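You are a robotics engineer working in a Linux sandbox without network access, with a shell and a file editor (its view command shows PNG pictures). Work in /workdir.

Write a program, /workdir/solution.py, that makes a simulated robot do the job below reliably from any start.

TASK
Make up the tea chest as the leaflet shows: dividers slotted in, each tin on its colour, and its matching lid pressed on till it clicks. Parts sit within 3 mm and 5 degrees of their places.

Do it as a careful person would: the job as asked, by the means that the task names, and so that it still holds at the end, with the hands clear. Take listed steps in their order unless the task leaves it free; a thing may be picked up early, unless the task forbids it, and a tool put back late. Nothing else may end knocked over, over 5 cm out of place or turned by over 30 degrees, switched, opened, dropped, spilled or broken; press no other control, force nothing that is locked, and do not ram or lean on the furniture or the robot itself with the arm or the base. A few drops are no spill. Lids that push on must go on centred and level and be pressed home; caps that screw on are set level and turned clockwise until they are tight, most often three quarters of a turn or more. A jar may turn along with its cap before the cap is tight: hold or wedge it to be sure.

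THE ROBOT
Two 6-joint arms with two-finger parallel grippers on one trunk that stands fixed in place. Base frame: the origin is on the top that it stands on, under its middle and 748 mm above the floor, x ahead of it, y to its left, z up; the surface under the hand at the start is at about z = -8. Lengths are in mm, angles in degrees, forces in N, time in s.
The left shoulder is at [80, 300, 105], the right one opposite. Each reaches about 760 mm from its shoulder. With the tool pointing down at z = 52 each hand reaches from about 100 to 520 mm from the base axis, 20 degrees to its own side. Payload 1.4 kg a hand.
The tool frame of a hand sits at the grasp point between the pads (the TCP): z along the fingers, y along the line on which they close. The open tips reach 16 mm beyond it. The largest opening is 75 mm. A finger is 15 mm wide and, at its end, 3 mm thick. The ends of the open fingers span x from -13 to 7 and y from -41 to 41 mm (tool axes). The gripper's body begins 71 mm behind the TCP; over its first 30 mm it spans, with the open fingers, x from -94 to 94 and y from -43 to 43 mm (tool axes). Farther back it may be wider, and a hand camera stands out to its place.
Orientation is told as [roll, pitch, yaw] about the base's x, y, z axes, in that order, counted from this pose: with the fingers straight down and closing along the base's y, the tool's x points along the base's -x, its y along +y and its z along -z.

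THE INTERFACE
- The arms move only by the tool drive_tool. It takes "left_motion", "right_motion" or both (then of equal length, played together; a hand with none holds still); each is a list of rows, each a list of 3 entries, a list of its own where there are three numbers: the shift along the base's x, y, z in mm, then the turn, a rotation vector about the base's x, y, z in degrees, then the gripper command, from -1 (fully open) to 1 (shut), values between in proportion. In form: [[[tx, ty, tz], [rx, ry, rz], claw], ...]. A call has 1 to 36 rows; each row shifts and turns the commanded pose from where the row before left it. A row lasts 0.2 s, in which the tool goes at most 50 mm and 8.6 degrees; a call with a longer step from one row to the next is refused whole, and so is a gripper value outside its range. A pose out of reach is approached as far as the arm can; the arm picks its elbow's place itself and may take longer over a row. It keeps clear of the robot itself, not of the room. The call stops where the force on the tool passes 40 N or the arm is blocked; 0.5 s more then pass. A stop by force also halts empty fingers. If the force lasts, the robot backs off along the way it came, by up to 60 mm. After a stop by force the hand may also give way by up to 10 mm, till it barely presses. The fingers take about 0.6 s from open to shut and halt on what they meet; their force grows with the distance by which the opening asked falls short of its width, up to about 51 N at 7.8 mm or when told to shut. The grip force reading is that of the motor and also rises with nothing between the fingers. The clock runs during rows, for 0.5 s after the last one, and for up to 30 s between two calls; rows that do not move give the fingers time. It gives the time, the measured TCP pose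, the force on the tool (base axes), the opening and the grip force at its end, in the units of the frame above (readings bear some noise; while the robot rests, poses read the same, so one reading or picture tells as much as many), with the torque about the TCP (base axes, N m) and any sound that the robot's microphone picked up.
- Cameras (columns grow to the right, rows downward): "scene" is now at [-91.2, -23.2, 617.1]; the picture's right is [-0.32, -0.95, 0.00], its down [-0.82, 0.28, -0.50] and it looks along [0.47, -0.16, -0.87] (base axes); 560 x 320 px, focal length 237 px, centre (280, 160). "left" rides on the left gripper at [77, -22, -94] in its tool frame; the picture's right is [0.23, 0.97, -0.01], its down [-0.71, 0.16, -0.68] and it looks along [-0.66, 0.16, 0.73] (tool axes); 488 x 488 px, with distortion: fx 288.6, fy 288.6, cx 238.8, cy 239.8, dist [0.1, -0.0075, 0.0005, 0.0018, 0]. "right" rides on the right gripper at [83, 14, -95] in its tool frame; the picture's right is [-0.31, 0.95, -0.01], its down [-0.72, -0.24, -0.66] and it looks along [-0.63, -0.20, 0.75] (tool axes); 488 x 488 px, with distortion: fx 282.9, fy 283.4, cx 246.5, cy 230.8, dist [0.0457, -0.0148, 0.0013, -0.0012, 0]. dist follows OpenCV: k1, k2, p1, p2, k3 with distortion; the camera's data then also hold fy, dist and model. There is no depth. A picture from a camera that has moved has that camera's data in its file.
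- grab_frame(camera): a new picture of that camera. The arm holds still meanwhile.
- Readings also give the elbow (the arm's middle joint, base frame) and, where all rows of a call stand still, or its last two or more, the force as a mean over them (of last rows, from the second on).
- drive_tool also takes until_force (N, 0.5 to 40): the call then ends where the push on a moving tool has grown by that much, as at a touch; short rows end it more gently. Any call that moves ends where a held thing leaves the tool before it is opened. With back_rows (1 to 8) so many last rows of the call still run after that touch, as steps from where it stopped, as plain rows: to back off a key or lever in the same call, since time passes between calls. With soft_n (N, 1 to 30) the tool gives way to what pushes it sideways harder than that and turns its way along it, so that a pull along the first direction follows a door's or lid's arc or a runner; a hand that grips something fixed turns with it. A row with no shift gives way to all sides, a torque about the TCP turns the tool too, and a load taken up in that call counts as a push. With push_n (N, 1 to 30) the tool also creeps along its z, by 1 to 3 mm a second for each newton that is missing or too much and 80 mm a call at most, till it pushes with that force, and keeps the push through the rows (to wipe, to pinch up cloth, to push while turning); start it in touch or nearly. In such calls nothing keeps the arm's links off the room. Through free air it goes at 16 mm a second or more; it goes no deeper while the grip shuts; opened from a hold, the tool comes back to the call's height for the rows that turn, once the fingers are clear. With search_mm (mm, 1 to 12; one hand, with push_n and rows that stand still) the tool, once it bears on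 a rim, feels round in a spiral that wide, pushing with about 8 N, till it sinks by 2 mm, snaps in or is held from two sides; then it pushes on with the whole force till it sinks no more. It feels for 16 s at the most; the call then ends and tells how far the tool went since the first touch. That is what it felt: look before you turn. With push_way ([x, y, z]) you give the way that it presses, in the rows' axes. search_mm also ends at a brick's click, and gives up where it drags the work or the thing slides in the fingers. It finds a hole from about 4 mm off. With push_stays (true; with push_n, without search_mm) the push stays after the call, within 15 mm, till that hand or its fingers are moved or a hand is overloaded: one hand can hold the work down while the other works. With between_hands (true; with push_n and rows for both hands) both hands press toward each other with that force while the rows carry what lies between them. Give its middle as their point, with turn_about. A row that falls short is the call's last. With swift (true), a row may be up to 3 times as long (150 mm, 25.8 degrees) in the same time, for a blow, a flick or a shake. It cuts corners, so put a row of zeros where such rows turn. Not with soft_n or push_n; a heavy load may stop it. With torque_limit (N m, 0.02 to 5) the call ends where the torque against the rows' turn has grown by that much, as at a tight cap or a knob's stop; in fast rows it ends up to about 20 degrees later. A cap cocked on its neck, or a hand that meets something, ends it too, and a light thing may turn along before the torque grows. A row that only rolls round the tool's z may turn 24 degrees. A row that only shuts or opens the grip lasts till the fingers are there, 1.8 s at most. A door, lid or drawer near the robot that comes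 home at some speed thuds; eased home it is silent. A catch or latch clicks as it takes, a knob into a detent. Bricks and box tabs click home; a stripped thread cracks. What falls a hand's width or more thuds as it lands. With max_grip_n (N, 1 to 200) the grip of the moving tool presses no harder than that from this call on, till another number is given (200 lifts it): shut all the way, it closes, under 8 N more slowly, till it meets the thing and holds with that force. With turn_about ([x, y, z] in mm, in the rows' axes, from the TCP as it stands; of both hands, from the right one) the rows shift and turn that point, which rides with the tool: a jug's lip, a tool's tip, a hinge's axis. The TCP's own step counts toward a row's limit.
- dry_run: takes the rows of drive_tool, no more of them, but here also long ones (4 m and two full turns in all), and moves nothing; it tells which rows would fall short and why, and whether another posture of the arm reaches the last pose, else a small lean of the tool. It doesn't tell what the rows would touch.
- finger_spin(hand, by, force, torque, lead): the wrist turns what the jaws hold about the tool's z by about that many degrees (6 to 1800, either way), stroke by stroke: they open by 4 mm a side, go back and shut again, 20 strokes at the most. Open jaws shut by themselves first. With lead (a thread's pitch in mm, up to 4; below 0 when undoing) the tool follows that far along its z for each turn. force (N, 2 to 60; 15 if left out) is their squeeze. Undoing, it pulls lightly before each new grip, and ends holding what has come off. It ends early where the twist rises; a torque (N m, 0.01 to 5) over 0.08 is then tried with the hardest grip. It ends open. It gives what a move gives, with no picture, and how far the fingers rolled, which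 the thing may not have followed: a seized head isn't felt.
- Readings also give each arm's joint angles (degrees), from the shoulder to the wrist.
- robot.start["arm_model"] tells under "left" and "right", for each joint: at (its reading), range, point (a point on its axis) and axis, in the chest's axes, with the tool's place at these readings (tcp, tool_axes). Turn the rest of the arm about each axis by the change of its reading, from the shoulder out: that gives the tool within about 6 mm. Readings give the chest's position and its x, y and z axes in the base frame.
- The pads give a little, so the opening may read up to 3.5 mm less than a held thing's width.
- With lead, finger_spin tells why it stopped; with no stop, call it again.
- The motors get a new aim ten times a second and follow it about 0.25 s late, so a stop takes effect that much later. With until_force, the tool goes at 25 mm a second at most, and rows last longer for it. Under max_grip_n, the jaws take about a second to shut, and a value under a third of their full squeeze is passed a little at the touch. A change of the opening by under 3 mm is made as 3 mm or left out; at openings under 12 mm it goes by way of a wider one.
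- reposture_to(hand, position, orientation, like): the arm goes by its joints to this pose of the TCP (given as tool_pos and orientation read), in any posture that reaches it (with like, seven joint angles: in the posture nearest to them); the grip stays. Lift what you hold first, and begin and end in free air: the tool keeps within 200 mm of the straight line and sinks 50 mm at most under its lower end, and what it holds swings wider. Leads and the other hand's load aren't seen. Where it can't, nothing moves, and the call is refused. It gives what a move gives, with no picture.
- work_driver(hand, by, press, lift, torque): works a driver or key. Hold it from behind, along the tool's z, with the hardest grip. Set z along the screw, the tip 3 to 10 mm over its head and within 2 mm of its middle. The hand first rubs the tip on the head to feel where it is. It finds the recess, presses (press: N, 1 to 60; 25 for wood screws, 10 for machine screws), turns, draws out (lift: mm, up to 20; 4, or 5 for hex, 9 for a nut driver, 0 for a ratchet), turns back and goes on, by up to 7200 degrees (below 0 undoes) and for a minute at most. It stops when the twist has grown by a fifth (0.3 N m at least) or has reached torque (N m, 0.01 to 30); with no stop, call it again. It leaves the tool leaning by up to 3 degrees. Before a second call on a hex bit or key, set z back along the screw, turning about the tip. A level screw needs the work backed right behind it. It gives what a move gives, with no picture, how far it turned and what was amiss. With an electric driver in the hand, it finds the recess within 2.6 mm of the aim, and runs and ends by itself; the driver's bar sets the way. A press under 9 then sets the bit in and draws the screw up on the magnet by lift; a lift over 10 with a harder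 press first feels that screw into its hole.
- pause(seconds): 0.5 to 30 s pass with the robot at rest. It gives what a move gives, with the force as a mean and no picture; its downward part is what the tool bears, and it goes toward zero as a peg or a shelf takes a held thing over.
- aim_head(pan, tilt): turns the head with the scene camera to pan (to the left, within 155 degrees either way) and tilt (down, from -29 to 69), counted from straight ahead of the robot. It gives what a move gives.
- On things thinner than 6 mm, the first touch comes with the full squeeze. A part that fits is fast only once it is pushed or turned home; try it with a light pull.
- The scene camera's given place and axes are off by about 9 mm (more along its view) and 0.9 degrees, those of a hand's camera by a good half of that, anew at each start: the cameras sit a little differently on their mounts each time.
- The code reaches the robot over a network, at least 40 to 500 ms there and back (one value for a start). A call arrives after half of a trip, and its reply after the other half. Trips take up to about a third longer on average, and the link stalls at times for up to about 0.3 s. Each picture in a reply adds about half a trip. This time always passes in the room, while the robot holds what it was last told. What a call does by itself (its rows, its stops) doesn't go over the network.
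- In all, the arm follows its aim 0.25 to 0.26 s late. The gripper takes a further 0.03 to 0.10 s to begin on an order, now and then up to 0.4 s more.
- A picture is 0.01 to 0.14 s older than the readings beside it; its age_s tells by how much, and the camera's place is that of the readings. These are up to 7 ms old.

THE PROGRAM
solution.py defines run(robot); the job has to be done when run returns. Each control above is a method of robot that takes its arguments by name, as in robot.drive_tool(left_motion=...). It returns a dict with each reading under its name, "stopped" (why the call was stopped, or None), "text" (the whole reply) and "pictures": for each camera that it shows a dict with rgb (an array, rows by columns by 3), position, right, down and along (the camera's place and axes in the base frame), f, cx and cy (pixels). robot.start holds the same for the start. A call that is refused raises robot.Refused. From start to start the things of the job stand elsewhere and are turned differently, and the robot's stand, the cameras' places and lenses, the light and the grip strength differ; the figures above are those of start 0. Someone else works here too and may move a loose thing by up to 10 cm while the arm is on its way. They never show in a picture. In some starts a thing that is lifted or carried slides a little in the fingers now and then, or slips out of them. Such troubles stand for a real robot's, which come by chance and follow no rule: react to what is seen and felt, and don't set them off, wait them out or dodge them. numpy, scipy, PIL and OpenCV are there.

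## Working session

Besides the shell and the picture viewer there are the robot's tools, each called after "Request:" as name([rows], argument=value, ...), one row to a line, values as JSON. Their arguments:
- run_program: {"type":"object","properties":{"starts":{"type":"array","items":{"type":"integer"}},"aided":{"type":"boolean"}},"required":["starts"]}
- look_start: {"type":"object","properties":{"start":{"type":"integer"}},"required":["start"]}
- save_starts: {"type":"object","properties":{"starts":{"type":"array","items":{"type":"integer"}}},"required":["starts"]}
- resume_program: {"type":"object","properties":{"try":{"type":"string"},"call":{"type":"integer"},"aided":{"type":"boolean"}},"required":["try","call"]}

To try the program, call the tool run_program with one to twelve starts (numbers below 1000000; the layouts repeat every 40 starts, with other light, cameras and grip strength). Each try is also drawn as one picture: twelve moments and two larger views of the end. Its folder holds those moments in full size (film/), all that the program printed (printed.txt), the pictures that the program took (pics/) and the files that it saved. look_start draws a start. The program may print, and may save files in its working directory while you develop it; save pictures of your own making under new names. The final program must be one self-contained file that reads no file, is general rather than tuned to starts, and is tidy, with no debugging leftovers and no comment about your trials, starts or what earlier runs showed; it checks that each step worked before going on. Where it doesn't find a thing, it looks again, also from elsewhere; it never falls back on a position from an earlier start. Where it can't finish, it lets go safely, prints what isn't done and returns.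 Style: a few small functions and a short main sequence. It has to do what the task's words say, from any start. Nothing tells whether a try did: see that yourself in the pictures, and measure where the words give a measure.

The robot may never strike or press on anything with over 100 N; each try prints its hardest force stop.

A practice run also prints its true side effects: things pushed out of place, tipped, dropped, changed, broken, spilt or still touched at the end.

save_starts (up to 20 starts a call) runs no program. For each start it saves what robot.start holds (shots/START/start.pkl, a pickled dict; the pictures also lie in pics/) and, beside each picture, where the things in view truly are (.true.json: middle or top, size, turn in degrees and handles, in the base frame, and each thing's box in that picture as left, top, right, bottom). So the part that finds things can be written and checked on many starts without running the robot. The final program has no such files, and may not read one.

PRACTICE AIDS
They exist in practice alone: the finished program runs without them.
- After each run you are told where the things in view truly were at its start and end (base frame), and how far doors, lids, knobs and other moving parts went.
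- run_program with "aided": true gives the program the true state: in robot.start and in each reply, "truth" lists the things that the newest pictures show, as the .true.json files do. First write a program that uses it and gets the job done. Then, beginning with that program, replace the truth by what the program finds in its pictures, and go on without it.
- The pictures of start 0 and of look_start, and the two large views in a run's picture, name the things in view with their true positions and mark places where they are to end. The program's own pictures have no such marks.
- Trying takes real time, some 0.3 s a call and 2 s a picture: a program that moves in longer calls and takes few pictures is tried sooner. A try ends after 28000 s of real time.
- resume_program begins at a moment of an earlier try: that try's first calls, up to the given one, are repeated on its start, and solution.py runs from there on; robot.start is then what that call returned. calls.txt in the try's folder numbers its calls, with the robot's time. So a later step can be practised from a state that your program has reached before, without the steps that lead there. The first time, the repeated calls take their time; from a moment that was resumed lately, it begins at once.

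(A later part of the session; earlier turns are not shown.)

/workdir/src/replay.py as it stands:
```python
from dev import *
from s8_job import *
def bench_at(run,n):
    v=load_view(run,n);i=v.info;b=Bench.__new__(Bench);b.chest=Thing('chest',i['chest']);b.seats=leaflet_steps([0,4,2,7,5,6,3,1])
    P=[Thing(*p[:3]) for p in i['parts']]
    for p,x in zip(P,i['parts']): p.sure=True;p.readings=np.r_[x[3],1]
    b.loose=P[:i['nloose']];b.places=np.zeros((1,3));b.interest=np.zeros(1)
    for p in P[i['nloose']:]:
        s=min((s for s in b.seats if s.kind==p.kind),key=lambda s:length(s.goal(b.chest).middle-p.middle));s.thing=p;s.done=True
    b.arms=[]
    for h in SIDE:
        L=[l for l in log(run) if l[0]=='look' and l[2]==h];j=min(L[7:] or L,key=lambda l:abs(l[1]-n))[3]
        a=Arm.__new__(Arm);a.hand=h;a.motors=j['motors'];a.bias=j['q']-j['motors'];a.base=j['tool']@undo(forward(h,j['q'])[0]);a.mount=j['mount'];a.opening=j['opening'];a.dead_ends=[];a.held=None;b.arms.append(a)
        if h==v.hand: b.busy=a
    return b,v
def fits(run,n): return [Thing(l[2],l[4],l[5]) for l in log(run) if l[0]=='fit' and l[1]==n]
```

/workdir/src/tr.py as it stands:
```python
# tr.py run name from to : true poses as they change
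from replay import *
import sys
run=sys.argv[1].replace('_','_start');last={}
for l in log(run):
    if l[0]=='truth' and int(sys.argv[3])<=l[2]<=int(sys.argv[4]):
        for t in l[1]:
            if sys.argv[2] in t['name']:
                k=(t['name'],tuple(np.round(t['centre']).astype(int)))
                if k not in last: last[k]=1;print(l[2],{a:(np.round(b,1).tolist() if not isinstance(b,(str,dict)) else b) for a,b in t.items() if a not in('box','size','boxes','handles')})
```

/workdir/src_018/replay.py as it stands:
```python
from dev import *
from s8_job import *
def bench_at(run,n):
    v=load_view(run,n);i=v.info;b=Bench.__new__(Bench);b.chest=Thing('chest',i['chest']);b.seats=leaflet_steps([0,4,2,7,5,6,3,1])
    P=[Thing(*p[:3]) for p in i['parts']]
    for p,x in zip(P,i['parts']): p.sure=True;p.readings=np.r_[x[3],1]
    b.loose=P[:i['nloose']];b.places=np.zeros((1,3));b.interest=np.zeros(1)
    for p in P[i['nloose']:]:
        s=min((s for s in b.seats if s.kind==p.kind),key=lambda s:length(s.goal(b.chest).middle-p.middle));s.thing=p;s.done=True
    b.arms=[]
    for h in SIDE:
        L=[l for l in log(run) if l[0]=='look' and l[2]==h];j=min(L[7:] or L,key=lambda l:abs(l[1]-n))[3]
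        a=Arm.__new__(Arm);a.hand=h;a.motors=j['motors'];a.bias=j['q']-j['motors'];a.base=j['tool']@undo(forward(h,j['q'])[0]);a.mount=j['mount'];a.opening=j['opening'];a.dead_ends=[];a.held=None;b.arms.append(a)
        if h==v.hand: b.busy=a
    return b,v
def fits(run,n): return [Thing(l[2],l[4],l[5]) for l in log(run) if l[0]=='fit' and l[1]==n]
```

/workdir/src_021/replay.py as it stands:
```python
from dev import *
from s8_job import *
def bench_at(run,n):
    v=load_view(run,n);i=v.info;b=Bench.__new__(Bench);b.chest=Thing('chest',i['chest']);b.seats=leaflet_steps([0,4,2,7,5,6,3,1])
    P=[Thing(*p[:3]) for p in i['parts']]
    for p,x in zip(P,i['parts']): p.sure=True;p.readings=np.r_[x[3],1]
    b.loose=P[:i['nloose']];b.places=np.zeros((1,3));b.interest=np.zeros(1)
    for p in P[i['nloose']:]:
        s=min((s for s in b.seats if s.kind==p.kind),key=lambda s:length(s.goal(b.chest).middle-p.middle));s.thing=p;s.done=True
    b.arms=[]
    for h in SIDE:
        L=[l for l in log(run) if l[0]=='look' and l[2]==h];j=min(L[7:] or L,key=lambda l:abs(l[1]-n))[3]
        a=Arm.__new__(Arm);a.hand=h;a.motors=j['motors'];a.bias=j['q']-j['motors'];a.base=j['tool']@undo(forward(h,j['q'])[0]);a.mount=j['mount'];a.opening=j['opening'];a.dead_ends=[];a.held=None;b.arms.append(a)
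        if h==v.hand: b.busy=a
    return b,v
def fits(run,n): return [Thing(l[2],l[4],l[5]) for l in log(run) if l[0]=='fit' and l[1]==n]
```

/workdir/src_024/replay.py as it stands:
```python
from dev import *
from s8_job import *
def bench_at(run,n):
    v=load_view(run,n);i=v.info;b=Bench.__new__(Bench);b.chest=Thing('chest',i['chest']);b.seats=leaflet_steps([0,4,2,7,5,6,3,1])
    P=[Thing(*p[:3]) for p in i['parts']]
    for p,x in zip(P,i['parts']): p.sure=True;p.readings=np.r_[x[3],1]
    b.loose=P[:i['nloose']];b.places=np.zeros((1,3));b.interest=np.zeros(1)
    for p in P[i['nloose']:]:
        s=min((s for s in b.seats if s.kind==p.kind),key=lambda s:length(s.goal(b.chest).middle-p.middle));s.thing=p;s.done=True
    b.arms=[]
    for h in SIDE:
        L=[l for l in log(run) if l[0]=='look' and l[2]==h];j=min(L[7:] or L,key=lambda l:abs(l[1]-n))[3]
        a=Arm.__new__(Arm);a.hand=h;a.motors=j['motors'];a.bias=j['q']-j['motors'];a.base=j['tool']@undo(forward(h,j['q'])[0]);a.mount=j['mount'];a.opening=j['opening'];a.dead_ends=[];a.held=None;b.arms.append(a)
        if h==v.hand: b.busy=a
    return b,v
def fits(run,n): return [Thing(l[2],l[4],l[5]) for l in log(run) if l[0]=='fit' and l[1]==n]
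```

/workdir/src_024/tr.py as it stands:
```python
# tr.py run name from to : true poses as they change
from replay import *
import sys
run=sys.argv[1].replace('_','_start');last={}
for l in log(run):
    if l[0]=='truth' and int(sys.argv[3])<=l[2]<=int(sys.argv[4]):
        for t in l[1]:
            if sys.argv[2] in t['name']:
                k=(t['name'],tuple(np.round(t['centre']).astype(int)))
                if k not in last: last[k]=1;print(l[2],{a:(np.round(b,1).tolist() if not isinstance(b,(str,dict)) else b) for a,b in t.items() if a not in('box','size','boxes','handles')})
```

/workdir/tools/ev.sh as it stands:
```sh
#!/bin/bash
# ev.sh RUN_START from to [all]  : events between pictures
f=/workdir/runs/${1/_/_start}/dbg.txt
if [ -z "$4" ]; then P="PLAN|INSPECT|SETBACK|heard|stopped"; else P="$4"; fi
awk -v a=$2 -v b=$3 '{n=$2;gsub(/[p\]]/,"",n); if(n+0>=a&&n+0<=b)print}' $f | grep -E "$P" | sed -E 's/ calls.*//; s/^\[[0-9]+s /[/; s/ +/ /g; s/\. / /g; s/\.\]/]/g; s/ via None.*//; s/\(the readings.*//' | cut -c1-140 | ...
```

```bash
cd /workdir/src; cat s6_room.py; cat dbg.py
```

```text
from s5_arm import *  #DEV


# ---------------------------------------------------------------- the workplace

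class Seat:
    """A place in the chest, and the part that fills it once it is in."""

    def __init__(self, kind, position, yaw=0.0, colour=None, below=None):
        self.kind, self.position, self.yaw, self.colour, self.below = kind, position, yaw, colour, below
        self.name = f"{COLOURS[colour]} {kind}" if kind in ROUND else f"{kind} divider"
        self.thing, self.outlook, self.done, self.clicked = None, None, False, False

    def goal(self, chest):
        return Thing(self.kind, frame(chest.at(self.position), chest.pose[:3, :3] @ rz(self.yaw)))


def leaflet_steps(colours):
    """The seats in the leaflet's order: dividers, then tins, then lids, the back row before the front row."""
    dividers = [Seat("long", (0, 0, 0), np.pi / 2)]
    dividers += [Seat("short", (0, y, 0), below=dividers[0]) for y in (-PITCH, 0, PITCH)]
    tins = [Seat("tin", (*cell, 0), colour=colour) for cell, colour in zip(CELLS, colours)]
    return dividers + tins + [Seat("lid", (*tin.position[:2], LID_SEAT), colour=tin.colour, below=tin) for tin in tins]


class Bench:
    """The two arms and what is known of the things before them."""

    def __init__(self, robot):
        self.arms = [Arm(robot, hand) for hand in SIDE]
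        self.busy, self.loose, self.seats = None, [], []
        Thing.scale = 1.0
        view = View(robot.start["pictures"]["scene"])
        self.chest = find_chest(view)
        ray = self.chest.pose[:3, 3] - view.eye
        Thing.scale = (10.0 - view.eye[2]) / ray[2]
        self.chest.pose = frame(view.eye + Thing.scale * ray, rz(rotvec(self.chest.pose[:3, :3])[2]))
        self.places = on_ground(self.chest, lattice(np.arange(-440, 270, 30), np.arange(-600, 601, 30))) + 15 * UP
        self.places = self.places[distance(self.places, fixtures(self.chest)) > 10]
        self.in_chest = distance(self.places, self.chest.solids([CHEST_HULL])) < 10
        self.interest = ~self.in_chest / (1 + length((self.chest.local(self.places)[:, :2] + [50, 0]) / [230, 500]) ** 6)

    def empty_seats(self):
        return [seat for seat in self.seats if not seat.thing]

    def lose(self, thing):
        """Forgets where the thing was, and makes the places round there worth another look."""
        self.loose = [other for other in self.loose if other is not thing]
        self.interest += thing.sure * (0.01 + 1 / (1 + length((self.places - thing.middle)[:, :2] / 120) ** 6))

    def parts(self, but=None):
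        return [thing for thing in self.loose + [seat.thing for seat in self.seats] if thing and thing is not but]

    def obstacles(self, but=None):
        board = np.array([[BOARD_X - BOARD_HALF[0], -BOARD_HALF[1], -99], [BOARD_X + BOARD_HALF[0], BOARD_HALF[1], BOARD]])
        racks = [block((x - 10, y - 9, BOARD), (x + 10, y + 9, BOARD + 13)) for x, y in RACK_FEET]
        ground = self.chest.solids([block((-900, -900, -99), (900, 900, TABLE)), block(*board)])
        brink = block(*board + [[-3, -3, 0], [3, 3, -5]])
        return ground, self.chest.solids(racks + [brink]) + fixtures(self.chest) + solids_of([self.chest] + self.parts(but))

    def skyline(self):
        """Solids that hold everything that may stand on the table."""
        return fixtures(self.chest) + self.chest.solids([block((-900, -900, -99), (900, 900, 62))])

    def travel(self, arm, goal):
        """Takes the arm to the goal joints through free air."""
        def hoisted(q, rise, pull):
            tool = arm.tool_at(q)
            inward = unit((arm_base(arm.hand) - tool[:3, 3]) * [1, 1, 0])
            lifted = frame(max(self.chest.pose[2, 3] + rise - tool[2, 3], 0) * UP + pull * inward) @ tool
            return np.clip(arm.joints_for(lifted), JOINT_LOW + 5 * DEGREE, JOINT_HIGH - 5 * DEGREE)
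        routes, gaps = [], []
        for pull, rise in itertools.product((0, 50, -60, 110), (105, 140, 170, 200)):
            routes.append([hoisted(q, rise, pull) for q in (arm.q, goal)])
            gaps.append(arm_gap(arm, np.linspace(*routes[-1], 16), self.skyline()).min())
            if gaps[-1] > 18:
                break
        arm.glide(routes[int(np.argmax(gaps))] + [goal], 20.0 if arm.held else 30.0)

    def park(self, arm):
        swing = rz(SIDE[arm.hand] * PARKING_SWING)
        self.travel(arm, arm.joints_for(frame(arm_base(arm.hand) + swing @ [210, 0, 45], swing @ DOWN)))

    def use(self, arm):
        """Gives this arm the room over the table."""
        if arm is not self.busy:
            other = self.arms[1 - self.arms.index(arm)]
            if other is not self.busy:
                other.wake()
            self.park(other)
            arm.wake()
            self.busy = arm

    def outlooks(self, arm):
        """Joints with which the hand is safely over the table, and the poses that its camera then has."""
        low, high = np.array([[-110, -35, 20, 130, -45, -105], [110, 60, 140, 195, 45, 105]]) * DEGREE
        q = RANDOM.uniform(low, high, (40000, 6))
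        q[:, 3] -= q[:, 1] + q[:, 2]
        x, y, z = self.chest.local(arm.tool_at(q)[:, :3, 3]).T
        q = q[(joint_margin(q) > 7 * DEGREE) & (np.abs(x + 100) < 280) & (np.abs(y) < 520) & (z > 110) & (z < 210)]
        q = q[(arm_gap(arm, q, self.skyline(), 45.0) > 35) & (keep_out_gap(arm, q, arm.opening) > 20)]
        return q, arm.tool_at(q) @ arm.mount

    def sight_chest(self, view, shift=2.0, degrees=0.35, screens=(), rounds=3):
        """The chest where this picture shows it, going by its own edges and those of its finished dividers."""
        rigid = [self.chest] + [seat.thing for seat in self.seats if seat.done and seat.kind in DIVIDER_HALF]
        edges = [thing.edges(view.eye, solids_of(other for other in [self.chest] + self.parts() if other is not thing) + list(screens))
                 for thing in rigid]
        edges = carried(undo(self.chest.pose), np.vstack(edges[:1] + [some[::3] for some in edges[1:]]))
        doubt = doubt_of(shift, degrees, self.chest.pose[:3, 3] - view.eye)
        return Thing("chest", *fit(view, lambda pose: carried(pose, edges), self.chest.pose, doubt, rounds))


# ---------------------------------------------------------------- calibrating

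def chest_outlooks(bench, arm, count=7):
    """Postures, as unlike each other as may be, in which the hand's camera sees the chest."""
    q, cameras = bench.outlooks(arm)
    shown = arm.would_show(cameras, bench.chest.at(lattice([-55, 0, 55], np.linspace(-115, 115, 7), [10])), 400, 0.5).mean(1)
    q = q[shown >= min(0.85, np.sort(shown)[-25])]
    chosen = [q[length(q - q.mean(0)).argmax()]]
    while len(chosen) < count:
        chosen.append(q[length((q[:, None] - chosen) * [2, 1.5, 1, 1, 1, 0.7]).min(1).argmax()])
    return sorted(chosen, key=lambda joints: joints[5])


def adjust(bench, sightings):
    """The least-squares fit of the chest's pose, the kit's scale and the arms' errors to sightings of the chest."""
    per_arm = np.r_[np.array([0.3, 0.3, 0.3, 3, 2, 2.5, 0.5, 0.5, 0.5]) * DEGREE, 8, 6, 3, 0.3 * DEGREE, 0.3 * DEGREE]
    spread = np.r_[30, 30, 30, 3 * DEGREE, 0.04, per_arm, per_arm]
    chest, scale, mounts = bench.chest.pose, Thing.scale, [arm.mount for arm in bench.arms]

    def misfit(state):
        values = state * spread
        bench.chest.pose, Thing.scale = nudged(chest, np.r_[values[:3], 0, 0, values[3]]), scale + values[4]
        for arm, mount, own in zip(bench.arms, mounts, values[5:].reshape(2, -1)):
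            arm.bias, arm.mount = own[:6], frame(axes=turn(own[6:9])) @ mount
            arm.base = nudged(frame(arm_base(arm.hand)), np.r_[own[9:], 0]) @ frame(-arm_base(arm.hand))
        errors = [offset(bench.chest.pose, arm.tool_at(motors + arm.bias) @ arm.mount @ frame(place * Thing.scale, axes))
                  for arm, motors, place, axes in sightings]
        return np.r_[state, np.ravel(errors / np.repeat([0.7, 0.2 * DEGREE], 3))]
    return misfit(least_squares(misfit, np.zeros(len(spread)), loss="soft_l1", f_scale=2.0, max_nfev=25).x)


def calibrate(bench):
    """Looks at the chest in several postures of each arm; works out the arms' errors, the kit's size and its colours."""
    shots = []
    for arm in bench.arms:
        bench.use(arm)
        mounts = []
        for q in chest_outlooks(bench, arm):
            bench.travel(arm, q)
            view = arm.look(past_fingers=False)
            mounts.append(arm.measure_mount(view))
            shots.append((arm, arm.motors, view))
        best = max(share for _, share in mounts)
        arm.mount = nudged(arm.mount, np.median([offset(arm.mount, mount) for mount, share in mounts if share > best - 0.1], 0))
    for shift, degrees in ((9, 2), (3, 0.7)):
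        sightings, seen = [], []
        for arm, motors, view in shots:
            view.pose = arm.tool_at(motors + arm.bias) @ arm.mount
            view.mask_own_hand(arm.tool_at(motors + arm.bias), arm.opening)
            chest = bench.sight_chest(view, shift, degrees, rounds=8)
            if chest.score > 0.68:
                pose = undo(view.pose) @ chest.pose
                sightings.append((arm, motors, pose[:3, 3] / Thing.scale, pose[:3, :3]))
                seen.append((arm, view, chest))
        if min(sum(arm is which for which, _, _ in seen) for arm in bench.arms) < 2:
            raise Setback("the chest was not found")
        adjust(bench, sightings)
    for arm in bench.arms:
        arm.grey = board_grey([(view, chest) for which, view, chest in seen if which is arm])
    bench.seats = leaflet_steps(dot_colours(seen))


def dot_colours(seen):
    """The colour that is marked on the floor of each cell."""
    misfits = np.zeros((len(DOTS), len(COLOURS)))
    for (arm, view, chest), (cell, dot) in itertools.product(seen, enumerate(DOTS)):
        view.grey, points = arm.grey, chest.at(ring(dot, 7.0, 12)[:, :3])
        if (view.shows(points) & ~hidden(view.eye, points + UP, chest.solids())).all():
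            misfits[cell] += colour_misfits(view, points)
    return linear_sum_assignment(misfits)[1]


# ---------------------------------------------------------------- taking stock

# For each kind, standing and on its side: the score from which a match is believed, and its start over rival matches.
LEAST_SCORE = {"long": (0.68, 0.6), "short": (0.65, 0.62), "tin": (0.58, 0.6), "lid": (0.64, 0.75)}
HEAD_START = {"long": (0.25, 0.15), "short": (0.1, 0.05), "tin": (0.2, 0.15), "lid": (0.0, -0.12)}


def stock(bench):
    """The loose part for each empty seat, as far as it has been found."""
    seats, things = bench.empty_seats(), [thing for thing in bench.loose if thing.sure]
    misfits = np.full((len(seats), len(things) + len(seats)), 4.5)
    for (row, seat), (column, thing) in itertools.product(enumerate(seats), enumerate(things)):
        way = length(thing.middle - bench.chest.at(seat.position))
        wrong = thing.misfits[seat.colour] if seat.kind in ROUND else (way / 630) ** 2
        misfits[row, column] = wrong + 2 * (1 - thing.score) if thing.kind == seat.kind else 9.0
    return {seats[row]: things[column] for row, column in zip(*linear_sum_assignment(misfits)) if column < len(things)}


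def rank(thing):
    return thing.score + HEAD_START[thing.kind][thing.on_side] + 0.3 * thing.sure


def clash(one, other):
    """Whether the two would take up the same room."""
    return any(distance(a.middle, b.solids()) < 10 or distance(a.cloud(), b.solids()).min() < -5 for a, b in ((one, other), (other, one)))


def alike(one, other):
    return one.kind == other.kind and length(one.middle - other.middle) < 9 and one.pose[:3, 2] @ other.pose[:3, 2] > 0.9


def refit(bench, view, thing, shift=3.0):
    """The loose thing where this picture shows it."""
    screens = solids_of([bench.chest] + [other for other in bench.parts() if other.sure and length(other.middle - thing.middle) > 30])
    may_lean = abs(board_margin(bench.chest.local(thing.middle))) < 45 or abs(np.sin(2 * lean(thing.pose))) > 0.1
    found = resting_fit(view, thing, shift, screens, may_lean and (thing.kind in ROUND or thing.on_side))
    read_colour(view, found, screens)
    return found


def appraise(bench, finder, guess):
    """The refitted guess, scored by both its fine edges and its rough outline."""
    guesses = both_ways_round(finder.view, guess) if guess.kind == "tin" and guess.on_side else [guess]
    if not guesses:
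        return Thing(guess.kind, guess.pose)
    thing = max((refit(bench, finder.view, guess) for guess in guesses), key=rank)
    thing.sure = well_seen(finder.view, thing) or guess.sure
    thing.score = (thing.score + finder.outline_scores(thing.kind, thing.middle[None], thing.pose[:3, :3])[0]) / 2
    return thing


def believable(finder, thing):
    if thing.kind in DIVIDER_HALF and (finder.material(thing.kind, thing.middle[None], thing.pose[:3, :3]) < 0.88
                                       or runs_on(finder.view, thing)):
        return False
    if thing.kind == "tin" and thing.on_side and paint_match(finder.view, thing) < 1.3:
        return False
    return thing.score > LEAST_SCORE[thing.kind][thing.on_side]


def scan(bench, view, reach=480.0):
    """Brings the list of loose parts up to date with a picture."""
    chest = bench.chest
    view = view.without(fixtures(chest) + chest.solids([CHEST_HULL]) + solids_of(seat.thing for seat in bench.seats if seat.thing))
    ground = on_ground(chest, lattice(np.arange(-460, 290, 4), np.arange(-620, 621, 4)))
    ground = ground[(length(ground - view.eye) < reach) & (unit(ground - view.eye)[:, 2] < -0.42)]
    finder, confirmed, kinds = Finder(view), [], sorted({seat.kind for seat in bench.empty_seats()})
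    bench.loose = [thing for thing in bench.loose if thing.sure or thing.kind in kinds]
    for old in list(bench.loose):
        screened = hidden(view.eye, old.cloud(), solids_of(other for other in bench.parts(old) if other.sure)).mean()
        if well_seen(view, old) and length(ground - old.middle).min() < 32 and screened < 0.1:
            new = appraise(bench, finder, old)
            if believable(finder, new) or (old.sure and new.score > LEAST_SCORE[new.kind][new.on_side] - 0.08):
                old.pose, old.readings, old.score, old.sure = new.pose, new.readings, (old.score + new.score) / 2, True
                confirmed.append(old)
            else:
                bench.lose(old)
    guesses = [guess for kind in kinds for guess in finder.guesses(kind, ground, ways_to_rest(kind), 14 if kind in ROUND else 5)
               if view.shows(guess.cloud()).mean() > 0.55 and not any(old.score > 0.75 and clash(guess, old) for old in confirmed)]
    fresh = [thing for thing in (appraise(bench, finder, guess) for guess in guesses)
             if believable(finder, thing) and not any(old.sure and alike(old, thing) for old in bench.loose)]
    kept, claimed = [], np.zeros(view.usable.shape, bool)
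    for thing in sorted(bench.loose + fresh, key=rank, reverse=True):
        pixels = view.hull(thing.cloud()) * view.usable > 0
        if not any(clash(thing, other) for other in kept) and (thing not in fresh or claimed[pixels].mean() < 0.35):
            kept.append(thing)
            claimed |= pixels
    bench.loose = kept


def bedded(bench, thing, eye):
    """The thing moved along the line of sight till it rests on what is under it, and how ill it fits there."""
    near = [bench.chest] + [other for other in bench.parts(thing) if length(other.middle - thing.middle) < 160]
    solids, cloud = sum(bench.obstacles(thing), []), np.vstack([other.cloud() for other in near])
    options = []
    for way in np.arange(-20, 20.1, 0.5):
        moved = thing.posed(frame(way * unit(thing.middle - eye)) @ thing.pose)
        gap = min(distance(moved.cloud(), solids).min(), distance(cloud, moved.solids()).min())
        options.append((moved, np.hypot(gap / 1.2, way / 6)))
    return min(options, key=lambda option: option[1])


def in_sight(view, thing):
    return view.shows(thing.cloud()).mean() > 0.65 and length(view.eye - thing.middle) < 480


def strays(bench, view, kind):
    """Matches for a round part that has fallen into the chest, or close to that or the leaflet, and may lean any way."""
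    chest, others = bench.chest, solids_of(thing for thing in bench.parts() if thing.sure and thing.kind in ROUND)
    around = on_ground(chest, lattice(np.arange(-110, 140, 4), np.arange(-240, 241, 4)))
    ground = np.vstack([around[distance(around, chest.solids([CHEST_HULL])) > 12],
                        chest.at(lattice(np.arange(-64, 65, 4), np.arange(-120, 121, 4), [5, 30, 55]))])
    middles, screens = ground + HEIGHT[kind] / 2 * UP, solids_of([chest] + bench.parts())
    free = (distance(middles, others) > HEIGHT[kind] / 4) & ~hidden(view.eye, middles, others) & (length(ground - view.eye) < 420)
    seated = [seat.goal(chest) for seat in bench.empty_seats() if seat.kind == kind]
    for guess in seated + Finder(view).guesses(kind, ground[free], ways_to_lean(kind), 16):
        for way in [guess] + (both_ways_round(view, guess) if kind == "tin" else []):
            doubt = np.c_[doubt_of(2, 6, way.pose[:3, 3] - way.middle), np.r_[10 * unit(way.middle - view.eye), 0, 0, 0]]
            stray = way.fitted(view, doubt, screens, 2)
            if stray.score > 0.4 and in_sight(view, stray):
                stray = bedded(bench, stray, view.eye)[0].fitted(view, 0.4 * doubt, screens, 2)
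                stray, misfit = bedded(bench, stray, view.eye)
                stray.misfit = misfit  #DEV
                known = any(other.kind == kind and distance(stray.middle, other.solids()) < 3 for other in bench.parts())
                if stray.score > 0.5 and misfit < 2.2 and not known:
                    yield stray


def cross_checked(bench, stray, views):
    """The stray with its score and colour in all the views that show it, and where they show it on average."""
    screens, doubt = solids_of([bench.chest] + bench.parts()), doubt_of(1.5, 2, stray.pose[:3, 3] - stray.middle)
    views = [view for view in views if in_sight(view, stray)]
    fits = [stray.fitted(view, doubt, screens, 1) for view in views]
    for view in views:
        read_colour(view, stray, screens)
    stray.all = [f.score for f in fits]  #DEV
    stray.pose = nudged(stray.pose, np.mean([offset(stray.pose, found.pose) for found in fits], 0))
    stray.score, stray.sure = np.mean([found.score for found in fits]) - 0.15 * (len(fits) < 2), True
    return stray


def take_stock(bench, looks):
    """Looks over the table, the likeliest places first, till a part is known for every empty seat; gives the views."""
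    outlooks, tried, views = {}, [], []
    for _ in range(looks):
        found = stock(bench)
        wanted = {seat.kind for seat in bench.empty_seats() if seat not in found}
        if not wanted:
            break
        glimpses = [thing for thing in bench.loose if not thing.sure and thing.kind in wanted and thing not in tried][:1]
        tried, choices = tried + glimpses, []
        for arm in bench.arms:
            if arm not in outlooks:
                arm.set_jaws(12.0)
                q, cameras = bench.outlooks(arm)
                outlooks[arm] = q, cameras, arm.would_show(cameras, bench.places, 420, 0.6, 25)
            q, cameras, shown = outlooks[arm]
            gain = shown @ bench.interest * (1.0 if arm is bench.busy else 0.4)
            for glimpse in glimpses:
                gain *= 1 + 3 * telling(glimpse, cameras[:, :3, 3]) * arm.would_show(cameras, glimpse.cloud()[::6], 400, 0.55, 10).all(1)
            choices.append((gain.max(), arm, q[gain.argmax()], shown[gain.argmax()]))
        _, arm, q, shown = max(choices, key=lambda choice: choice[0])
        bench.use(arm)
        bench.travel(arm, q)
        bench.interest[shown] *= 0.2
        views.append(arm.look())
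        scan(bench, views[-1])
    return views


def search(bench, seat):
    """Looks for a missing part: on the table, then in and round the chest."""
    bench.interest += 0.3 * bench.in_chest
    views = take_stock(bench, 8)
    if seat.kind in ROUND and seat not in stock(bench):
        glimpses = [thing for thing in bench.loose if thing.kind == seat.kind and not thing.sure and rank(thing) > 0.72]
        bench.loose = list(stock(bench).values())
        found = [cross_checked(bench, stray, views) for view in views for stray in [*glimpses, *strays(bench, view, seat.kind)]
                 if in_sight(view, stray)]
        merits = [stray.score + 0.1 * (stray in glimpses) - 0.04 * min(stray.misfits[seat.colour], 5) for stray in found]
        if max(merits, default=0) > 0.54:
            bench.loose.append(found[np.argmax(merits)])
            bench.loose[-1].readings = np.r_[12.0 * (np.arange(len(COLOURS)) != seat.colour), 3]
from s8_job import *  #DEV
import pickle,time,traceback
np.set_printoptions(precision=2,suppress=True,linewidth=220)
LIMIT=[3300,30];SB=[];LOG=[];NP=[0];CLK=[0]
_f=None
def say(*a):
    global _f
    if _f is None: _f=open('dbg.txt','w')
    print(f'[{CLK[0]:.0f}s p{NP[0]}]',*a,file=_f,flush=True)
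class Spy:
    def __init__(s,r): s._r=r;s.start=r.start;s.Refused=r.Refused;s.n=0
    def __getattr__(s,k):
        def f(**kw):
            r=getattr(s._r,k)(**kw);s.n+=1
            if CLK[0]-s.start.get('clock',0)>LIMIT[0] or len(SB)>LIMIT[1]: raise TimeoutError
            if k=='grab_frame':
                NP[0]+=1
                if 'truth' in r: LOG.append(('truth',r['truth'],NP[0]))
            else:
                CLK[0]=r.get('clock',CLK[0])
                n=[x for x in r['text'].split('\n') if x and not x.startswith(('left_','right_','chest','head','clock','left joints','right joints','stops so'))]
                if n: say('call',s.n,k,n)
            return r
        return f
def wrap(cls,name):
    def deco(g):
        f=getattr(cls,name) if cls else globals()[name]
        h=lambda *a,**k:g(f,*a,**k)
        setattr(cls,name,h) if cls else globals().__setitem__(name,h)
        return g
    return deco
@wrap(Arm,'send')
def _send(f,s,aims,**k):
    m=s.motors
    try: return f(s,aims,**k)
    finally: LOG.append(('send',s.hand,m,np.array(aims),s.motors,s.opening,s.reply[s.hand+'_contact_force']))
BENCH=[None]
def nm(t): return (COLOURS[t.misfits.argmin()]+' ' if t.kind in ROUND else '')+t.kind
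def tw(o): return np.r_[o[:3],o[3:]/DEGREE].round(1)
def ds(t): return f'{nm(t)} {t.middle.round()} ln{lean(t.pose)/DEGREE:.0f} s{t.score:.2f}'+(f' m{t.misfits.min():.1f}' if t.misfits.min()>1 else '')
@wrap(Arm,'look')
def _look(f,s,**k):
    v=f(s,**k);v.n=NP[0];v.pose0=v.pose;LOG.append(('look',NP[0],s.hand,dict(pose=v.pose,q=s.q,motors=s.motors,tool=s.tool,opening=s.opening,grey=s.grey,scale=Thing.scale,mount=s.mount,chest=BENCH[0].chest.pose,parts=[(t.kind,t.pose,t.score,t.misfits) for t in BENCH[0].parts()],nloose=len(BENCH[0].loose),held=s.held and (s.held.kind,s.held.pose),seats=[(x.thing and x.thing.pose,x.done) for x in BENCH[0].seats])));return v
@wrap(Thing,'fitted')
def _fitted(f,s,v,*a,**k):
    r=f(s,v,*a,**k);W=getattr(v,'pose0',v.pose)@undo(v.pose);LOG.append(('fit',getattr(v,'n',0),s.kind,W@s.pose,W@r.pose,r.score))
    if VERB[0]: say('   fit',s.kind,f'{r.score:.2f}',tw(offset(s.pose,r.pose)))
    return r
VERB=[0]
@wrap(Bench,'sight_chest')
def _sc(f,s,v,*a,**k):
    r=f(s,v,*a,**k);LOG.append(('fit',getattr(v,'n',0),'chest',s.chest.pose,r.pose,r.score))
    if VERB[0]: say('   fit chest',f'{r.score:.2f}',tw(offset(s.chest.pose,r.pose)))
    return r
@wrap(None,'adjust')
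def _adj(f,s,si):
    r=f(s,si);say('calib scale',round(Thing.scale,4),s.chest.pose[:3,3],len(si),'rms',np.sqrt((r[-6*len(si):].reshape(-1,6)**2).mean(0))*[.7,.7,.7,.2,.2,.2],*[a.bias/DEGREE for a in s.arms])
@wrap(Bench,'__init__')
def _in(f,s,r):
    BENCH[0]=s;f(s,r)
    if 'truth' in r.start: r.aim_head(pan=150,tilt=-20);r.grab_frame(camera='scene')
@wrap(None,'scan')
def _scan(f,b,view,*a):
    v=VERB[0];VERB[0]=0;o=list(b.loose);n=len(LOG);r=f(b,view,*a);del LOG[n:];VERB[0]=v;say('scan',b.busy.hand,len(b.loose),len(stock(b)),'+',[ds(t) for t in b.loose if t not in o and t.sure],'-',[ds(t) for t in o if t not in b.loose and t.sure]);LOG.append(('scan',NP[0],[(t.kind,t.pose,t.score,t.misfits) for t in b.loose]));return r
@wrap(None,'take_stock')
def _ts(f,b,*a):
    r=f(b,*a);say('STOCK',[ds(t) for t in b.loose],'MISSING',[s.name for s in b.seats if not s.thing and s not in stock(b)]);VERB[0]=1;return r
@wrap(None,'plan')
def _plan(f,b,t,seat,*a):
    t0=time.process_time();r=f(b,t,seat,*a);g=r[1];say('PLAN',seat.name,ds(t),r[0].hand,'tilt',round(np.arctan2(g[0,2],-g[2,2])/DEGREE),'x',round(move(g,PAD)[0]),'via',r[2] and ds(r[2]),f'{time.process_time()-t0:.1f}s');return r
@wrap(Arm,'settle')
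def _settle(f,s,tool,*a):
    n=s.robot.n;f(s,tool,*a);p=frame(a[3]) if len(a)>3 else np.eye(4);say('  settle',s.robot.n-n,tw(offset(s.tool@p,tool@p)))
def moved(name):
    @wrap(Arm,name)
    def _m(f,s,*a):
        T=s.tool;f(s,*a);say('  '+name,np.round(a[0],1),tw(offset(T,s.tool)),'open',s.opening,*(['F',LOG[-2][-1]] if name=='press' else []))
for n_ in('sink','press','set_jaws'): moved(n_)
@wrap(None,'height_over')
def _ho(f,arm,tool):
    r=f(arm,tool);say('  over',tw(offset(tool@arm.held.pose,arm.tool@arm.held.pose)));return r
@wrap(None,'inspect')
def _pi(f,b,seat):
    e=f(b,seat);say('INSPECT',seat.name,e@b.chest.pose[:3,:3],f'ln{lean(seat.thing.pose)/DEGREE:.1f} s{seat.thing.score:.2f}','clicked'*seat.clicked,'calls',b.busy.robot.n);LOG.append(('inspect',NP[0],seat.name,np.array(seat.position)*Thing.scale,e@b.chest.pose[:3,:3]));return e
@wrap(Setback,'__init__')
def _sb(f,s,*a): f(s,*a);say('SETBACK',*a);SB.append(a[0])
_run=run
def run(robot):
    t=time.time();c=time.process_time();r=Spy(robot)
    try: _run(r)
    except Exception as e: print([f'{x.name}:{x.lineno}' for x in traceback.extract_tb(e.__traceback__) if x.name[0] not in '_<'],repr(e))
    finally:
        pickle.dump(LOG,open('log.pkl','wb'));print(f'calls {r.n} pics {NP[0]} real {time.time()-t:.0f} cpu {time.process_time()-c:.0f} clock {CLK[0]} setbacks {len(SB)}')
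@wrap(None,'search')
def _search(f,b,seat):
    v=VERB[0];VERB[0]=0;o=list(b.loose);CC.clear();f(b,seat);VERB[0]=v
    if CC: say('STRAYS',seat.name,*[f'| {b.chest.local(t.middle).round()} ln{lean(t.pose)/DEGREE:.0f} s{t.score:.2f} n{int(t.sure)} c{t.misfits[seat.colour]:.1f}' for t in [t for i,t in enumerate(sorted(CC,key=lambda t:-t.score)) if not any(alike(t,u) for u in sorted(CC,key=lambda t:-t.score)[:i])][:3]])
CC=[]
@wrap(None,'cross_checked')
def _cc(f,*a):
    VERB[0]=0;n=len(LOG);r=f(*a);del LOG[n:];CC.append(r);return r
@wrap(None,'strays')
def _st(f,*a):
    VERB[0]=0;n=len(LOG);r=list(f(*a));del LOG[n:];return r
@wrap(None,'draw_near')
def _dn(f,b,a,t): say('PLAN draw',ds(t));f(b,a,t)
def loud(name):
    @wrap(None,name)
    def _l(f,*a):
        try: return f(*a)
        except (ValueError,IndexError) as e: say('SETBACK ERROR',[f'{x.name}:{x.lineno}' for x in traceback.extract_tb(e.__traceback__) if x.name[0] not in '_<'],repr(e));raise
for n_ in('fetch','inspect','mend','recover','calibrate','take_stock'): loud(n_)
```

```bash
cd /workdir/src; ../tools/ev.sh 025_6 108 160 | cut -c1-200 | head -120
```

```text
[p115] PLAN purple tin purple tin [124 362 25] ln1 s0.78 left tilt -15 x 0
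[p117] SETBACK a pose was out of reach
[p117] PLAN purple tin purple tin [125 362 27] ln4 s0.78 left tilt -7 x 0
[p118] SETBACK a pose was out of reach
[p118] PLAN purple tin purple tin [125 364 27] ln5 s0.78 left tilt -25 x 0
[p120] SETBACK a pose was out of reach
[p120] PLAN purple tin purple tin [125 363 28] ln5 s0.78 left tilt -7 x 0
[p122] SETBACK a pose was out of reach
[p122] PLAN white tin white tin [401 332 35] ln0 s0.77 left tilt 6 x 0
[p129] INSPECT white tin [-0.25 0.13 -0 ] ln0.0 s0.79 
[p129] PLAN green tin green tin [323 452 26] ln0 s0.81 left tilt 6 x 0
[p138] INSPECT green tin [ 0.77 -0.12 -0 ] ln0.0 s0.77 
[p138] PLAN orange tin orange tin [438 262 34] ln0 s0.82 left tilt 6 x 0
[p146] INSPECT orange tin [-0.82 0.85 -0 ] ln0.0 s0.79 
[p146] PLAN purple tin purple tin [126 364 27] ln5 s0.78 left tilt -25 x 0
[p148] SETBACK a pose was out of reach
[p148] PLAN purple tin purple tin [126 362 28] ln4 s0.78 left tilt -25 x 0
[p150] SETBACK a pose was out of reach
[p150] PLAN purple tin purple tin [126 363 28] ln7 s0.78 left tilt -35 x 0
[p151] SETBACK there is no room for the hand
[p151] PLAN purple tin purple tin [122 363 28] ln6 s0.78 left tilt -25 x 0
[p153] SETBACK the fingers did not get down beside it
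[p153] PLAN purple tin purple tin [124 363 29] ln5 s0.78 left tilt -7 x 0
[p154] SETBACK a pose was out of reach
[p154] PLAN purple tin purple tin [125 364 27] ln5 s0.78 left tilt -25 x 0
[p156] SETBACK a pose was out of reach
[p156] PLAN red lid red lid [ 292 -180 13] ln0 s0.91 m1.2 right tilt 17 x 0
```

```bash
cd /workdir/src; grep -n -E 'p1(1[2-9]|2[0-2])\]' ../runs/025_start6/dbg.txt | grep -v '   fit' | cut -c1-420 | head -60; python tr.py 025_6 'purple tea' 20 160 | head -20
```

```text
333:[948s p112] scan left 12 11 + [] - []
334:[958s p113] scan left 12 11 + [] - []
335:[964s p114] scan left 12 11 + [] - []
336:[978s p115] scan left 12 11 + [] - []
337:[978s p115] STOCK ['orange tin [438. 262.  34.] ln0 s0.82', 'green tin [323. 452.  26.] ln0 s0.81', 'white tin [401. 332.  35.] ln0 s0.77', 'orange lid [ 475. -378.    3.] ln0 s0.94', 'yellow lid [ 460. -289.   13.] ln0 s0.91', 'red lid [ 292. -180.   13.] ln0 s0.91 m1.2', 'green lid [185. -81.  11.] ln0 s0.90 m1.5', 'black lid [ 322. -383.    4.] ln1 s0.90', 'blue lid [ 331. -266.   14.] ln0 s0.90', 'purple lid 
338:[978s p115] STRAYS purple tin | [-235.  320.   12.] ln1 s0.78 n1 c0.0 | [-42. -86.  48.] ln89 s0.48 n1 c5.7 | [-46.  85.  57.] ln93 s0.45 n1 c8.6
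339:[978s p115] PLAN purple tin purple tin [124. 362.  25.] ln1 s0.78 left tilt -15 x 0 via None 0.1s
340:[1009s p115]   set_jaws 75.0 [ 0.4  0.1 -0.1 -0.1 -0.  -0.1] open 74.2
343:[1013s p116] scan left 13 12 + [] - []
346:[1021s p117]   set_jaws 53.4 [ 0.1 -0.2 -0.2 -0.1  0.1 -0.1] open 52.2
347:[1023s p117]   settle 1 [-0.3  0.2 -2.2  0.2 -0.2  0.1]
348:[1024s p117] call 457 drive_tool ["left hand out of reach, approached as far as the arm can: row 1 (row 1: the arm would meet the robot's body; short by 6.0 mm and 1.0 degrees)"]
349:[1026s p117] SETBACK a pose was out of reach
350:[1027s p117]   set_jaws 62.2 [ 0.1 -0.1 -0.   0.   0.  -0.1] open 61.4
351:[1030s p117] PLAN purple tin purple tin [125. 362.  27.] ln4 s0.78 left tilt -7 x 0 via None 0.2s
352:[1031s p117]   set_jaws 75.0 [ 0.1 -0.1  0.  -0.  -0.  -0. ] open 74.2
353:[1033s p117] call 463 drive_tool ["left hand out of reach, approached as far as the arm can: row 6 (row 6: the arm would meet the robot's body; short by 3.0 mm and 1.0 degrees)"]
356:[1035s p118] scan left 13 12 + [] - []
357:[1039s p118] call 467 drive_tool ["left hand out of reach, approached as far as the arm can: row 4 (row 4: the arm would meet the robot's body; short by 12.0 mm and 3.0 degrees)"]
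358:[1041s p118] SETBACK a pose was out of reach
359:[1042s p118]   set_jaws 83.0 [ 0.1 -0.1  0.  -0.  -0.1  0. ] open 74.2
360:[1045s p118] PLAN purple tin purple tin [125. 364.  27.] ln5 s0.78 left tilt -25 x 0 via None 0.2s
361:[1046s p118]   set_jaws 75.0 [-0.  -0.   0.1  0.1 -0.   0. ] open 74.2
364:[1049s p119] scan left 13 12 + [] - []
367:[1057s p120]   set_jaws 53.4 [-0.   0.   0.1 -0.  -0.   0.1] open 52.2
368:[1059s p120]   settle 1 [ 0.4 -0.1 -0.4  0.1 -0.2 -0.1]
369:[1060s p120] call 479 drive_tool ["left hand out of reach, approached as far as the arm can: row 1 (row 1: the arm would meet the robot's body; short by 5.0 mm and 0.0 degrees)"]
370:[1062s p120] SETBACK a pose was out of reach
371:[1062s p120]   set_jaws 62.2 [0. 0. 0. 0. 0. 0.] open 61.4
372:[1065s p120] PLAN purple tin purple tin [125. 363.  28.] ln5 s0.78 left tilt -7 x 0 via None 0.8s
373:[1067s p120]   set_jaws 75.0 [-0.1 -0.   0.1  0.   0.   0. ] open 74.2
376:[1070s p121] scan left 13 12 + [] - []
379:[1078s p122]   set_jaws 53.4 [-0.1 -0.2  0.1 -0.   0.   0. ] open 52.2
380:[1079s p122] call 490 drive_tool ["left hand out of reach, approached as far as the arm can: row 3 (row 3: the arm would meet the robot's body; short by 3.0 mm and 0.0 degrees)"]
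381:[1082s p122] call 493 drive_tool ["left hand out of reach, approached as far as the arm can: row 1 (row 1: the arm would meet the robot's body; short by 5.0 mm and 0.0 degrees)"]
382:[1084s p122] call 496 drive_tool ["left hand out of reach, approached as far as the arm can: row 1 (row 1: the arm would meet the robot's body; short by 6.0 mm and 0.0 degrees)"]
383:[1087s p122] call 499 drive_tool ["left hand out of reach, approached as far as the arm can: row 1 (row 1: the arm would meet the robot's body; short by 3.0 mm and 2.0 degrees)"]
384:[1090s p122] call 502 drive_tool ["left hand out of reach, approached as far as the arm can: row 2 (row 2: the arm would meet the robot's body; short by 5.0 mm and 1.0 degrees)"]
385:[1094s p122]   settle 17 [-1.2 -1.2 -1.9  0.9 -0.6 -0.1]
386:[1095s p122] call 507 drive_tool ["left hand out of reach, approached as far as the arm can: row 1 (row 1: the arm would meet the robot's body; short by 9.0 mm and 1.0 degrees)"]
387:[1096s p122] SETBACK a pose was out of reach
388:[1098s p122]   set_jaws 62.2 [ 0.1 -0.   0.  -0.  -0.   0. ] open 61.4
389:[1100s p122] PLAN white tin white tin [401. 332.  35.] ln0 s0.77 left tilt 6 x 0 via None 0.2s
390:[1102s p122]   set_jaws 75.0 [ 0.   0.1 -0.1  0.   0.   0. ] open 74.2
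24 {'name': 'purple tea tin', 'centre': [132.0, 361.0, 22.0], 'yaw': 9.0, 'tilt': 0, 'foot_top_z': [-7.0, 50.0]}
```

```bash
cd /workdir/src; cat s1_geo.py
```

```text
"""Makes up the tea chest: slots the dividers in, sets each tin on its colour and presses its lid on.

The head camera finds the chest. The hand cameras fit edge models of the chest and of the parts to their pictures, which
calibrates the arms, finds the parts and guides every grip and every insertion. Lengths are in mm, angles in radians."""
import copy
import itertools

import cv2
import numpy as np
from scipy.optimize import least_squares, linear_sum_assignment
from scipy.spatial.transform import Rotation

DEGREE = np.pi / 180
UP = np.array([0.0, 0.0, 1.0])
DOWN = np.diag([-1.0, 1.0, -1.0])
RANDOM = np.random.default_rng(0)


class Setback(Exception):
    """A step did not work out; the job goes on from a fresh look."""


TROUBLES = (Setback, ValueError, IndexError)  # The last two come of a picture that leaves nothing to fit.


# ---------------------------------------------------------------- geometry

def turn(vector):
    return Rotation.from_rotvec(np.reshape(vector, (-1, 3))).as_matrix().reshape(np.shape(vector) + (3,))


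def rotvec(axes):
    return Rotation.from_matrix(axes).as_rotvec()


def rx(angle):
    return turn(np.multiply.outer(angle, [1.0, 0.0, 0.0]))


def ry(angle):
    return turn(np.multiply.outer(angle, [0.0, 1.0, 0.0]))


def rz(angle):
    return turn(np.multiply.outer(angle, UP))


def frame(position=(0, 0, 0), axes=np.eye(3)):
    """A 4 x 4 pose, or a stack of them."""
    pose = np.zeros(np.broadcast_shapes(np.shape(position)[:-1], np.shape(axes)[:-2]) + (4, 4))
    pose[..., :3, :3], pose[..., :3, 3], pose[..., 3, 3] = axes, position, 1.0
    return pose


def move(pose, points):
    return np.asarray(points, float) @ pose[:3, :3].T + pose[:3, 3]


def undo(pose):
    return np.linalg.inv(pose)


def length(vector):
    return np.linalg.norm(vector, axis=-1)


def unit(vector):
    return vector / (length(vector)[..., None] + 1e-12)


def raised(pose, height):
    return frame(height * UP) @ pose


def nudged(pose, twist):
    """The pose shifted by twist[:3] and turned about its own origin by twist[3:]."""
    return frame(pose[:3, 3] + twist[:3], turn(twist[3:]) @ pose[:3, :3])


def offset(pose, goal):
    """The twist that nudges pose to goal."""
    return np.r_[goal[:3, 3] - pose[:3, 3], rotvec(goal[:3, :3] @ pose[:3, :3].T)]


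def lean(pose):
    return np.arccos(np.clip(pose[2, 2], -1, 1))


def lattice(*ranges):
    return np.stack(np.meshgrid(*ranges), -1).reshape(-1, len(ranges)).astype(float)


def block(low, high):
    """A solid is (whether it is round about its z, its pose, its half sizes)."""
    return False, frame(np.add(low, high) / 2), np.abs(np.subtract(high, low)) / 2


def drum(radius, low, high, x=0.0, y=0.0):
    return True, frame((x, y, (low + high) / 2)), np.array([radius, radius, (high - low) / 2])


def hidden(eye, points, solids, grow=0.0):
    """Which of the points lie behind one of the solids."""
    behind = np.zeros(len(points), bool)
    for is_round, pose, half in solids:
        half = half + grow
        start = (eye - pose[:3, 3]) @ pose[:3, :3]
        way = (points - eye) @ pose[:3, :3] + 1e-9
        enter, leave = (-np.sign(way) * half - start) / way, (np.sign(way) * half - start) / way
        if is_round:
            square = (way[:, :2] ** 2).sum(1)
            middle = -way[:, :2] @ start[:2] / square
            chord = np.sqrt(np.maximum(middle ** 2 - (start[:2] @ start[:2] - half[0] ** 2) / square, 0))
            enter[:, 0], leave[:, 0] = middle - chord, middle + chord
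        behind |= np.maximum(enter.max(1), 0) < np.minimum(leave.min(1), 1)
    return behind


def distance(points, solids, far=100.0):
    """How far each point is from the nearest solid, up to far; below zero inside."""
    nearest = np.full(points.shape[:-1], far, float)
    low, high = points.reshape(-1, 3).min(0, initial=1e9) - far, points.reshape(-1, 3).max(0, initial=-1e9) + far
    for is_round, pose, half in solids:
        extent = np.abs(pose[:3, :3]) @ half
        if (pose[:3, 3] + extent < low).any() or (pose[:3, 3] - extent > high).any():
            continue
        x, y, z = np.moveaxis(np.abs((points - pose[:3, 3]) @ pose[:3, :3]), -1, 0)
        beyond = np.array([np.hypot(x, y) - half[0], z - half[2]] if is_round else [x - half[0], y - half[1], z - half[2]])
        nearest = np.minimum(nearest, np.sqrt((np.maximum(beyond, 0) ** 2).sum(0)) + np.minimum(beyond.max(0), 0))
    return nearest


# ---------------------------------------------------------------- the robot's build

SIDE = {"left": 1.0, "right": -1.0}
UPPER_ARM, FOREARM, WRIST = 264.0, 252.24, 74.0
CRANK = np.array([44.0, 0.0, 166.3])
JOINT_LOW = np.array([-148, -88, 6, -74.2, -88, -118]) * DEGREE
JOINT_HIGH = np.array([148, 118, 161.2, 101.7, 88, 118]) * DEGREE
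FULL_OPENING, PARKING_SWING = 75.0, 60 * DEGREE
# A finger from tip to root in the tool frame: z, x of its back edge, thickness. Its front is at FINGER_FRONT.
FINGER = np.array([[16, -4.9, 3.0], [-10.4, -29.8, 7.5], [-35, -50.7, 17.5], [-50, -65, 23.7], [-66, -95, 25]])
FINGER_FRONT = 6.3


def arm_base(hand):
    return np.array([60.0, 300.0 * SIDE[hand], 105.0])


def forward(hand, q):
    """Tool pose, joint places and joint axes for the joints (swing, shoulder, elbow, pitch, tilt, roll)."""
    swing = rz(q[..., 0])
    places = [arm_base(hand) + reach * swing[..., 0] for reach in (0.0, 20.0)]
    for joint, link_length in enumerate((UPPER_ARM, FOREARM, WRIST)):
        link = swing @ ry(q[..., 1:joint + 2].sum(-1))
        places.append(places[-1] + link[..., 2] * link_length)
    tool = link @ rx(q[..., 4]) @ rz(q[..., 5])
    axes = [swing[..., 2]] + [swing[..., 1]] * 3 + [link[..., 0], tool[..., 2]]
    return frame(places[-1] + tool @ CRANK, tool), np.stack(places + places[-1:], -2), np.stack(axes, -2)


def inverse(hand, tool):
    """The joints for a tool pose, elbow up; beyond reach the elbow comes out straight."""
    wrist = tool[..., :3, 3] - tool[..., :3, :3] @ CRANK - arm_base(hand)
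    swing = np.arctan2(wrist[..., 1], wrist[..., 0])
    axes = rz(-swing) @ tool[..., :3, :3]
    pitch = np.arctan2(axes[..., 0, 2], axes[..., 2, 2]) % (2 * np.pi)
    out, up = length(wrist[..., :2]) - 20 - WRIST * np.sin(pitch), wrist[..., 2] - WRIST * np.cos(pitch)
    elbow = np.arccos(np.clip((out ** 2 + up ** 2 - UPPER_ARM ** 2 - FOREARM ** 2) / (2 * UPPER_ARM * FOREARM), -1, 1))
    shoulder = np.arctan2(out, up) - np.arctan2(FOREARM * np.sin(elbow), UPPER_ARM + FOREARM * np.cos(elbow))
    tilt, roll = -np.arcsin(np.clip(axes[..., 1, 2], -1, 1)), np.arctan2(axes[..., 1, 0], axes[..., 1, 1])
    return np.stack([swing, shoulder, elbow, pitch - shoulder - elbow, tilt, roll], -1)


def jacobian(hand, q, point):
    """The twist of a point that rides on the tool, per turn of each joint."""
    _, places, axes = forward(hand, q)
    return np.hstack([np.cross(axes, point - places), axes]).T


def read_pose(reply, hand):
    axes = Rotation.from_euler("xyz", reply[hand + "_orientation"], degrees=True).as_matrix()
    return frame(reply[hand + "_tool_pos"], axes @ DOWN)


def read_joints(reply, hand):
    """The motor angles, sharpened by the tool position, which is given in finer steps."""
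    angle, side = reply[hand + "_joint angles"], SIDE[hand]
    q = DEGREE * np.array([-side * angle[0], angle[1], angle[3] - 13.76, angle[4] + 13.76,
                           side * (90 - angle[5]), -side * angle[6]])
    point = forward(hand, q)[0][:3, 3]
    lever = jacobian(hand, q, point)[:3]
    return q + lever.T @ np.linalg.solve(lever @ lever.T + 170.0 ** 2 * np.eye(3), reply[hand + "_tool_pos"] - point)


def finger_balls(opening):
    """Balls (x, y, z, radius) in the tool frame that stand for the fingers."""
    balls = []
    for z, count in ((14.4, 3), (8, 3), (0, 4), (-10, 4), (-22, 4), (-35, 4), (-50, 4)):
        back, thickness = (np.interp(-z, -FINGER[:, 0], FINGER[:, column]) for column in (1, 2))
        balls += [(x, side * (opening + thickness) / 2, z, thickness / 2) for side in (1, -1)
                  for x in np.linspace(back + thickness / 2, FINGER_FRONT - thickness / 2, count)]
    return np.array(balls)


def hand_balls(opening, camera):
    """Balls for the rest of the hand: finger carriages, body, camera and its bracket."""
    balls = [(x, side * (opening / 2 + 14), -71, 10) for x in (-3, -30, -56, -80) for side in (1, -1)]
    balls += [(x, y, -86, 16) for x in (-14, -44, -76) for y in (-34, 0, 34)]
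    balls += [(-44, 0, z, 33) for z in (-110, -140, -170)]
    return np.array(balls + [(*camera, 20), (45, camera[1] / 2, -106, 12), (10, 0, -112, 12)])


def link_balls(hand, q):
    """Balls for the arm's links in the base frame, as centres and radii."""
    _, places, axes = forward(hand, q)
    centres = [places[..., joint, :] + share * (places[..., joint + 1, :] - places[..., joint, :])
               for joint in (1, 2) for share in np.linspace(0, 1, 7)]
    centres += [places[..., 4, :] - reach * axes[..., 4, :] for reach in (0, 45)]
    return np.stack(centres, -2), np.array([45, 36, 33, 33, 36, 48, 55, 75, 70, 60, 50, 42, 42, 45, 42, 40])
```

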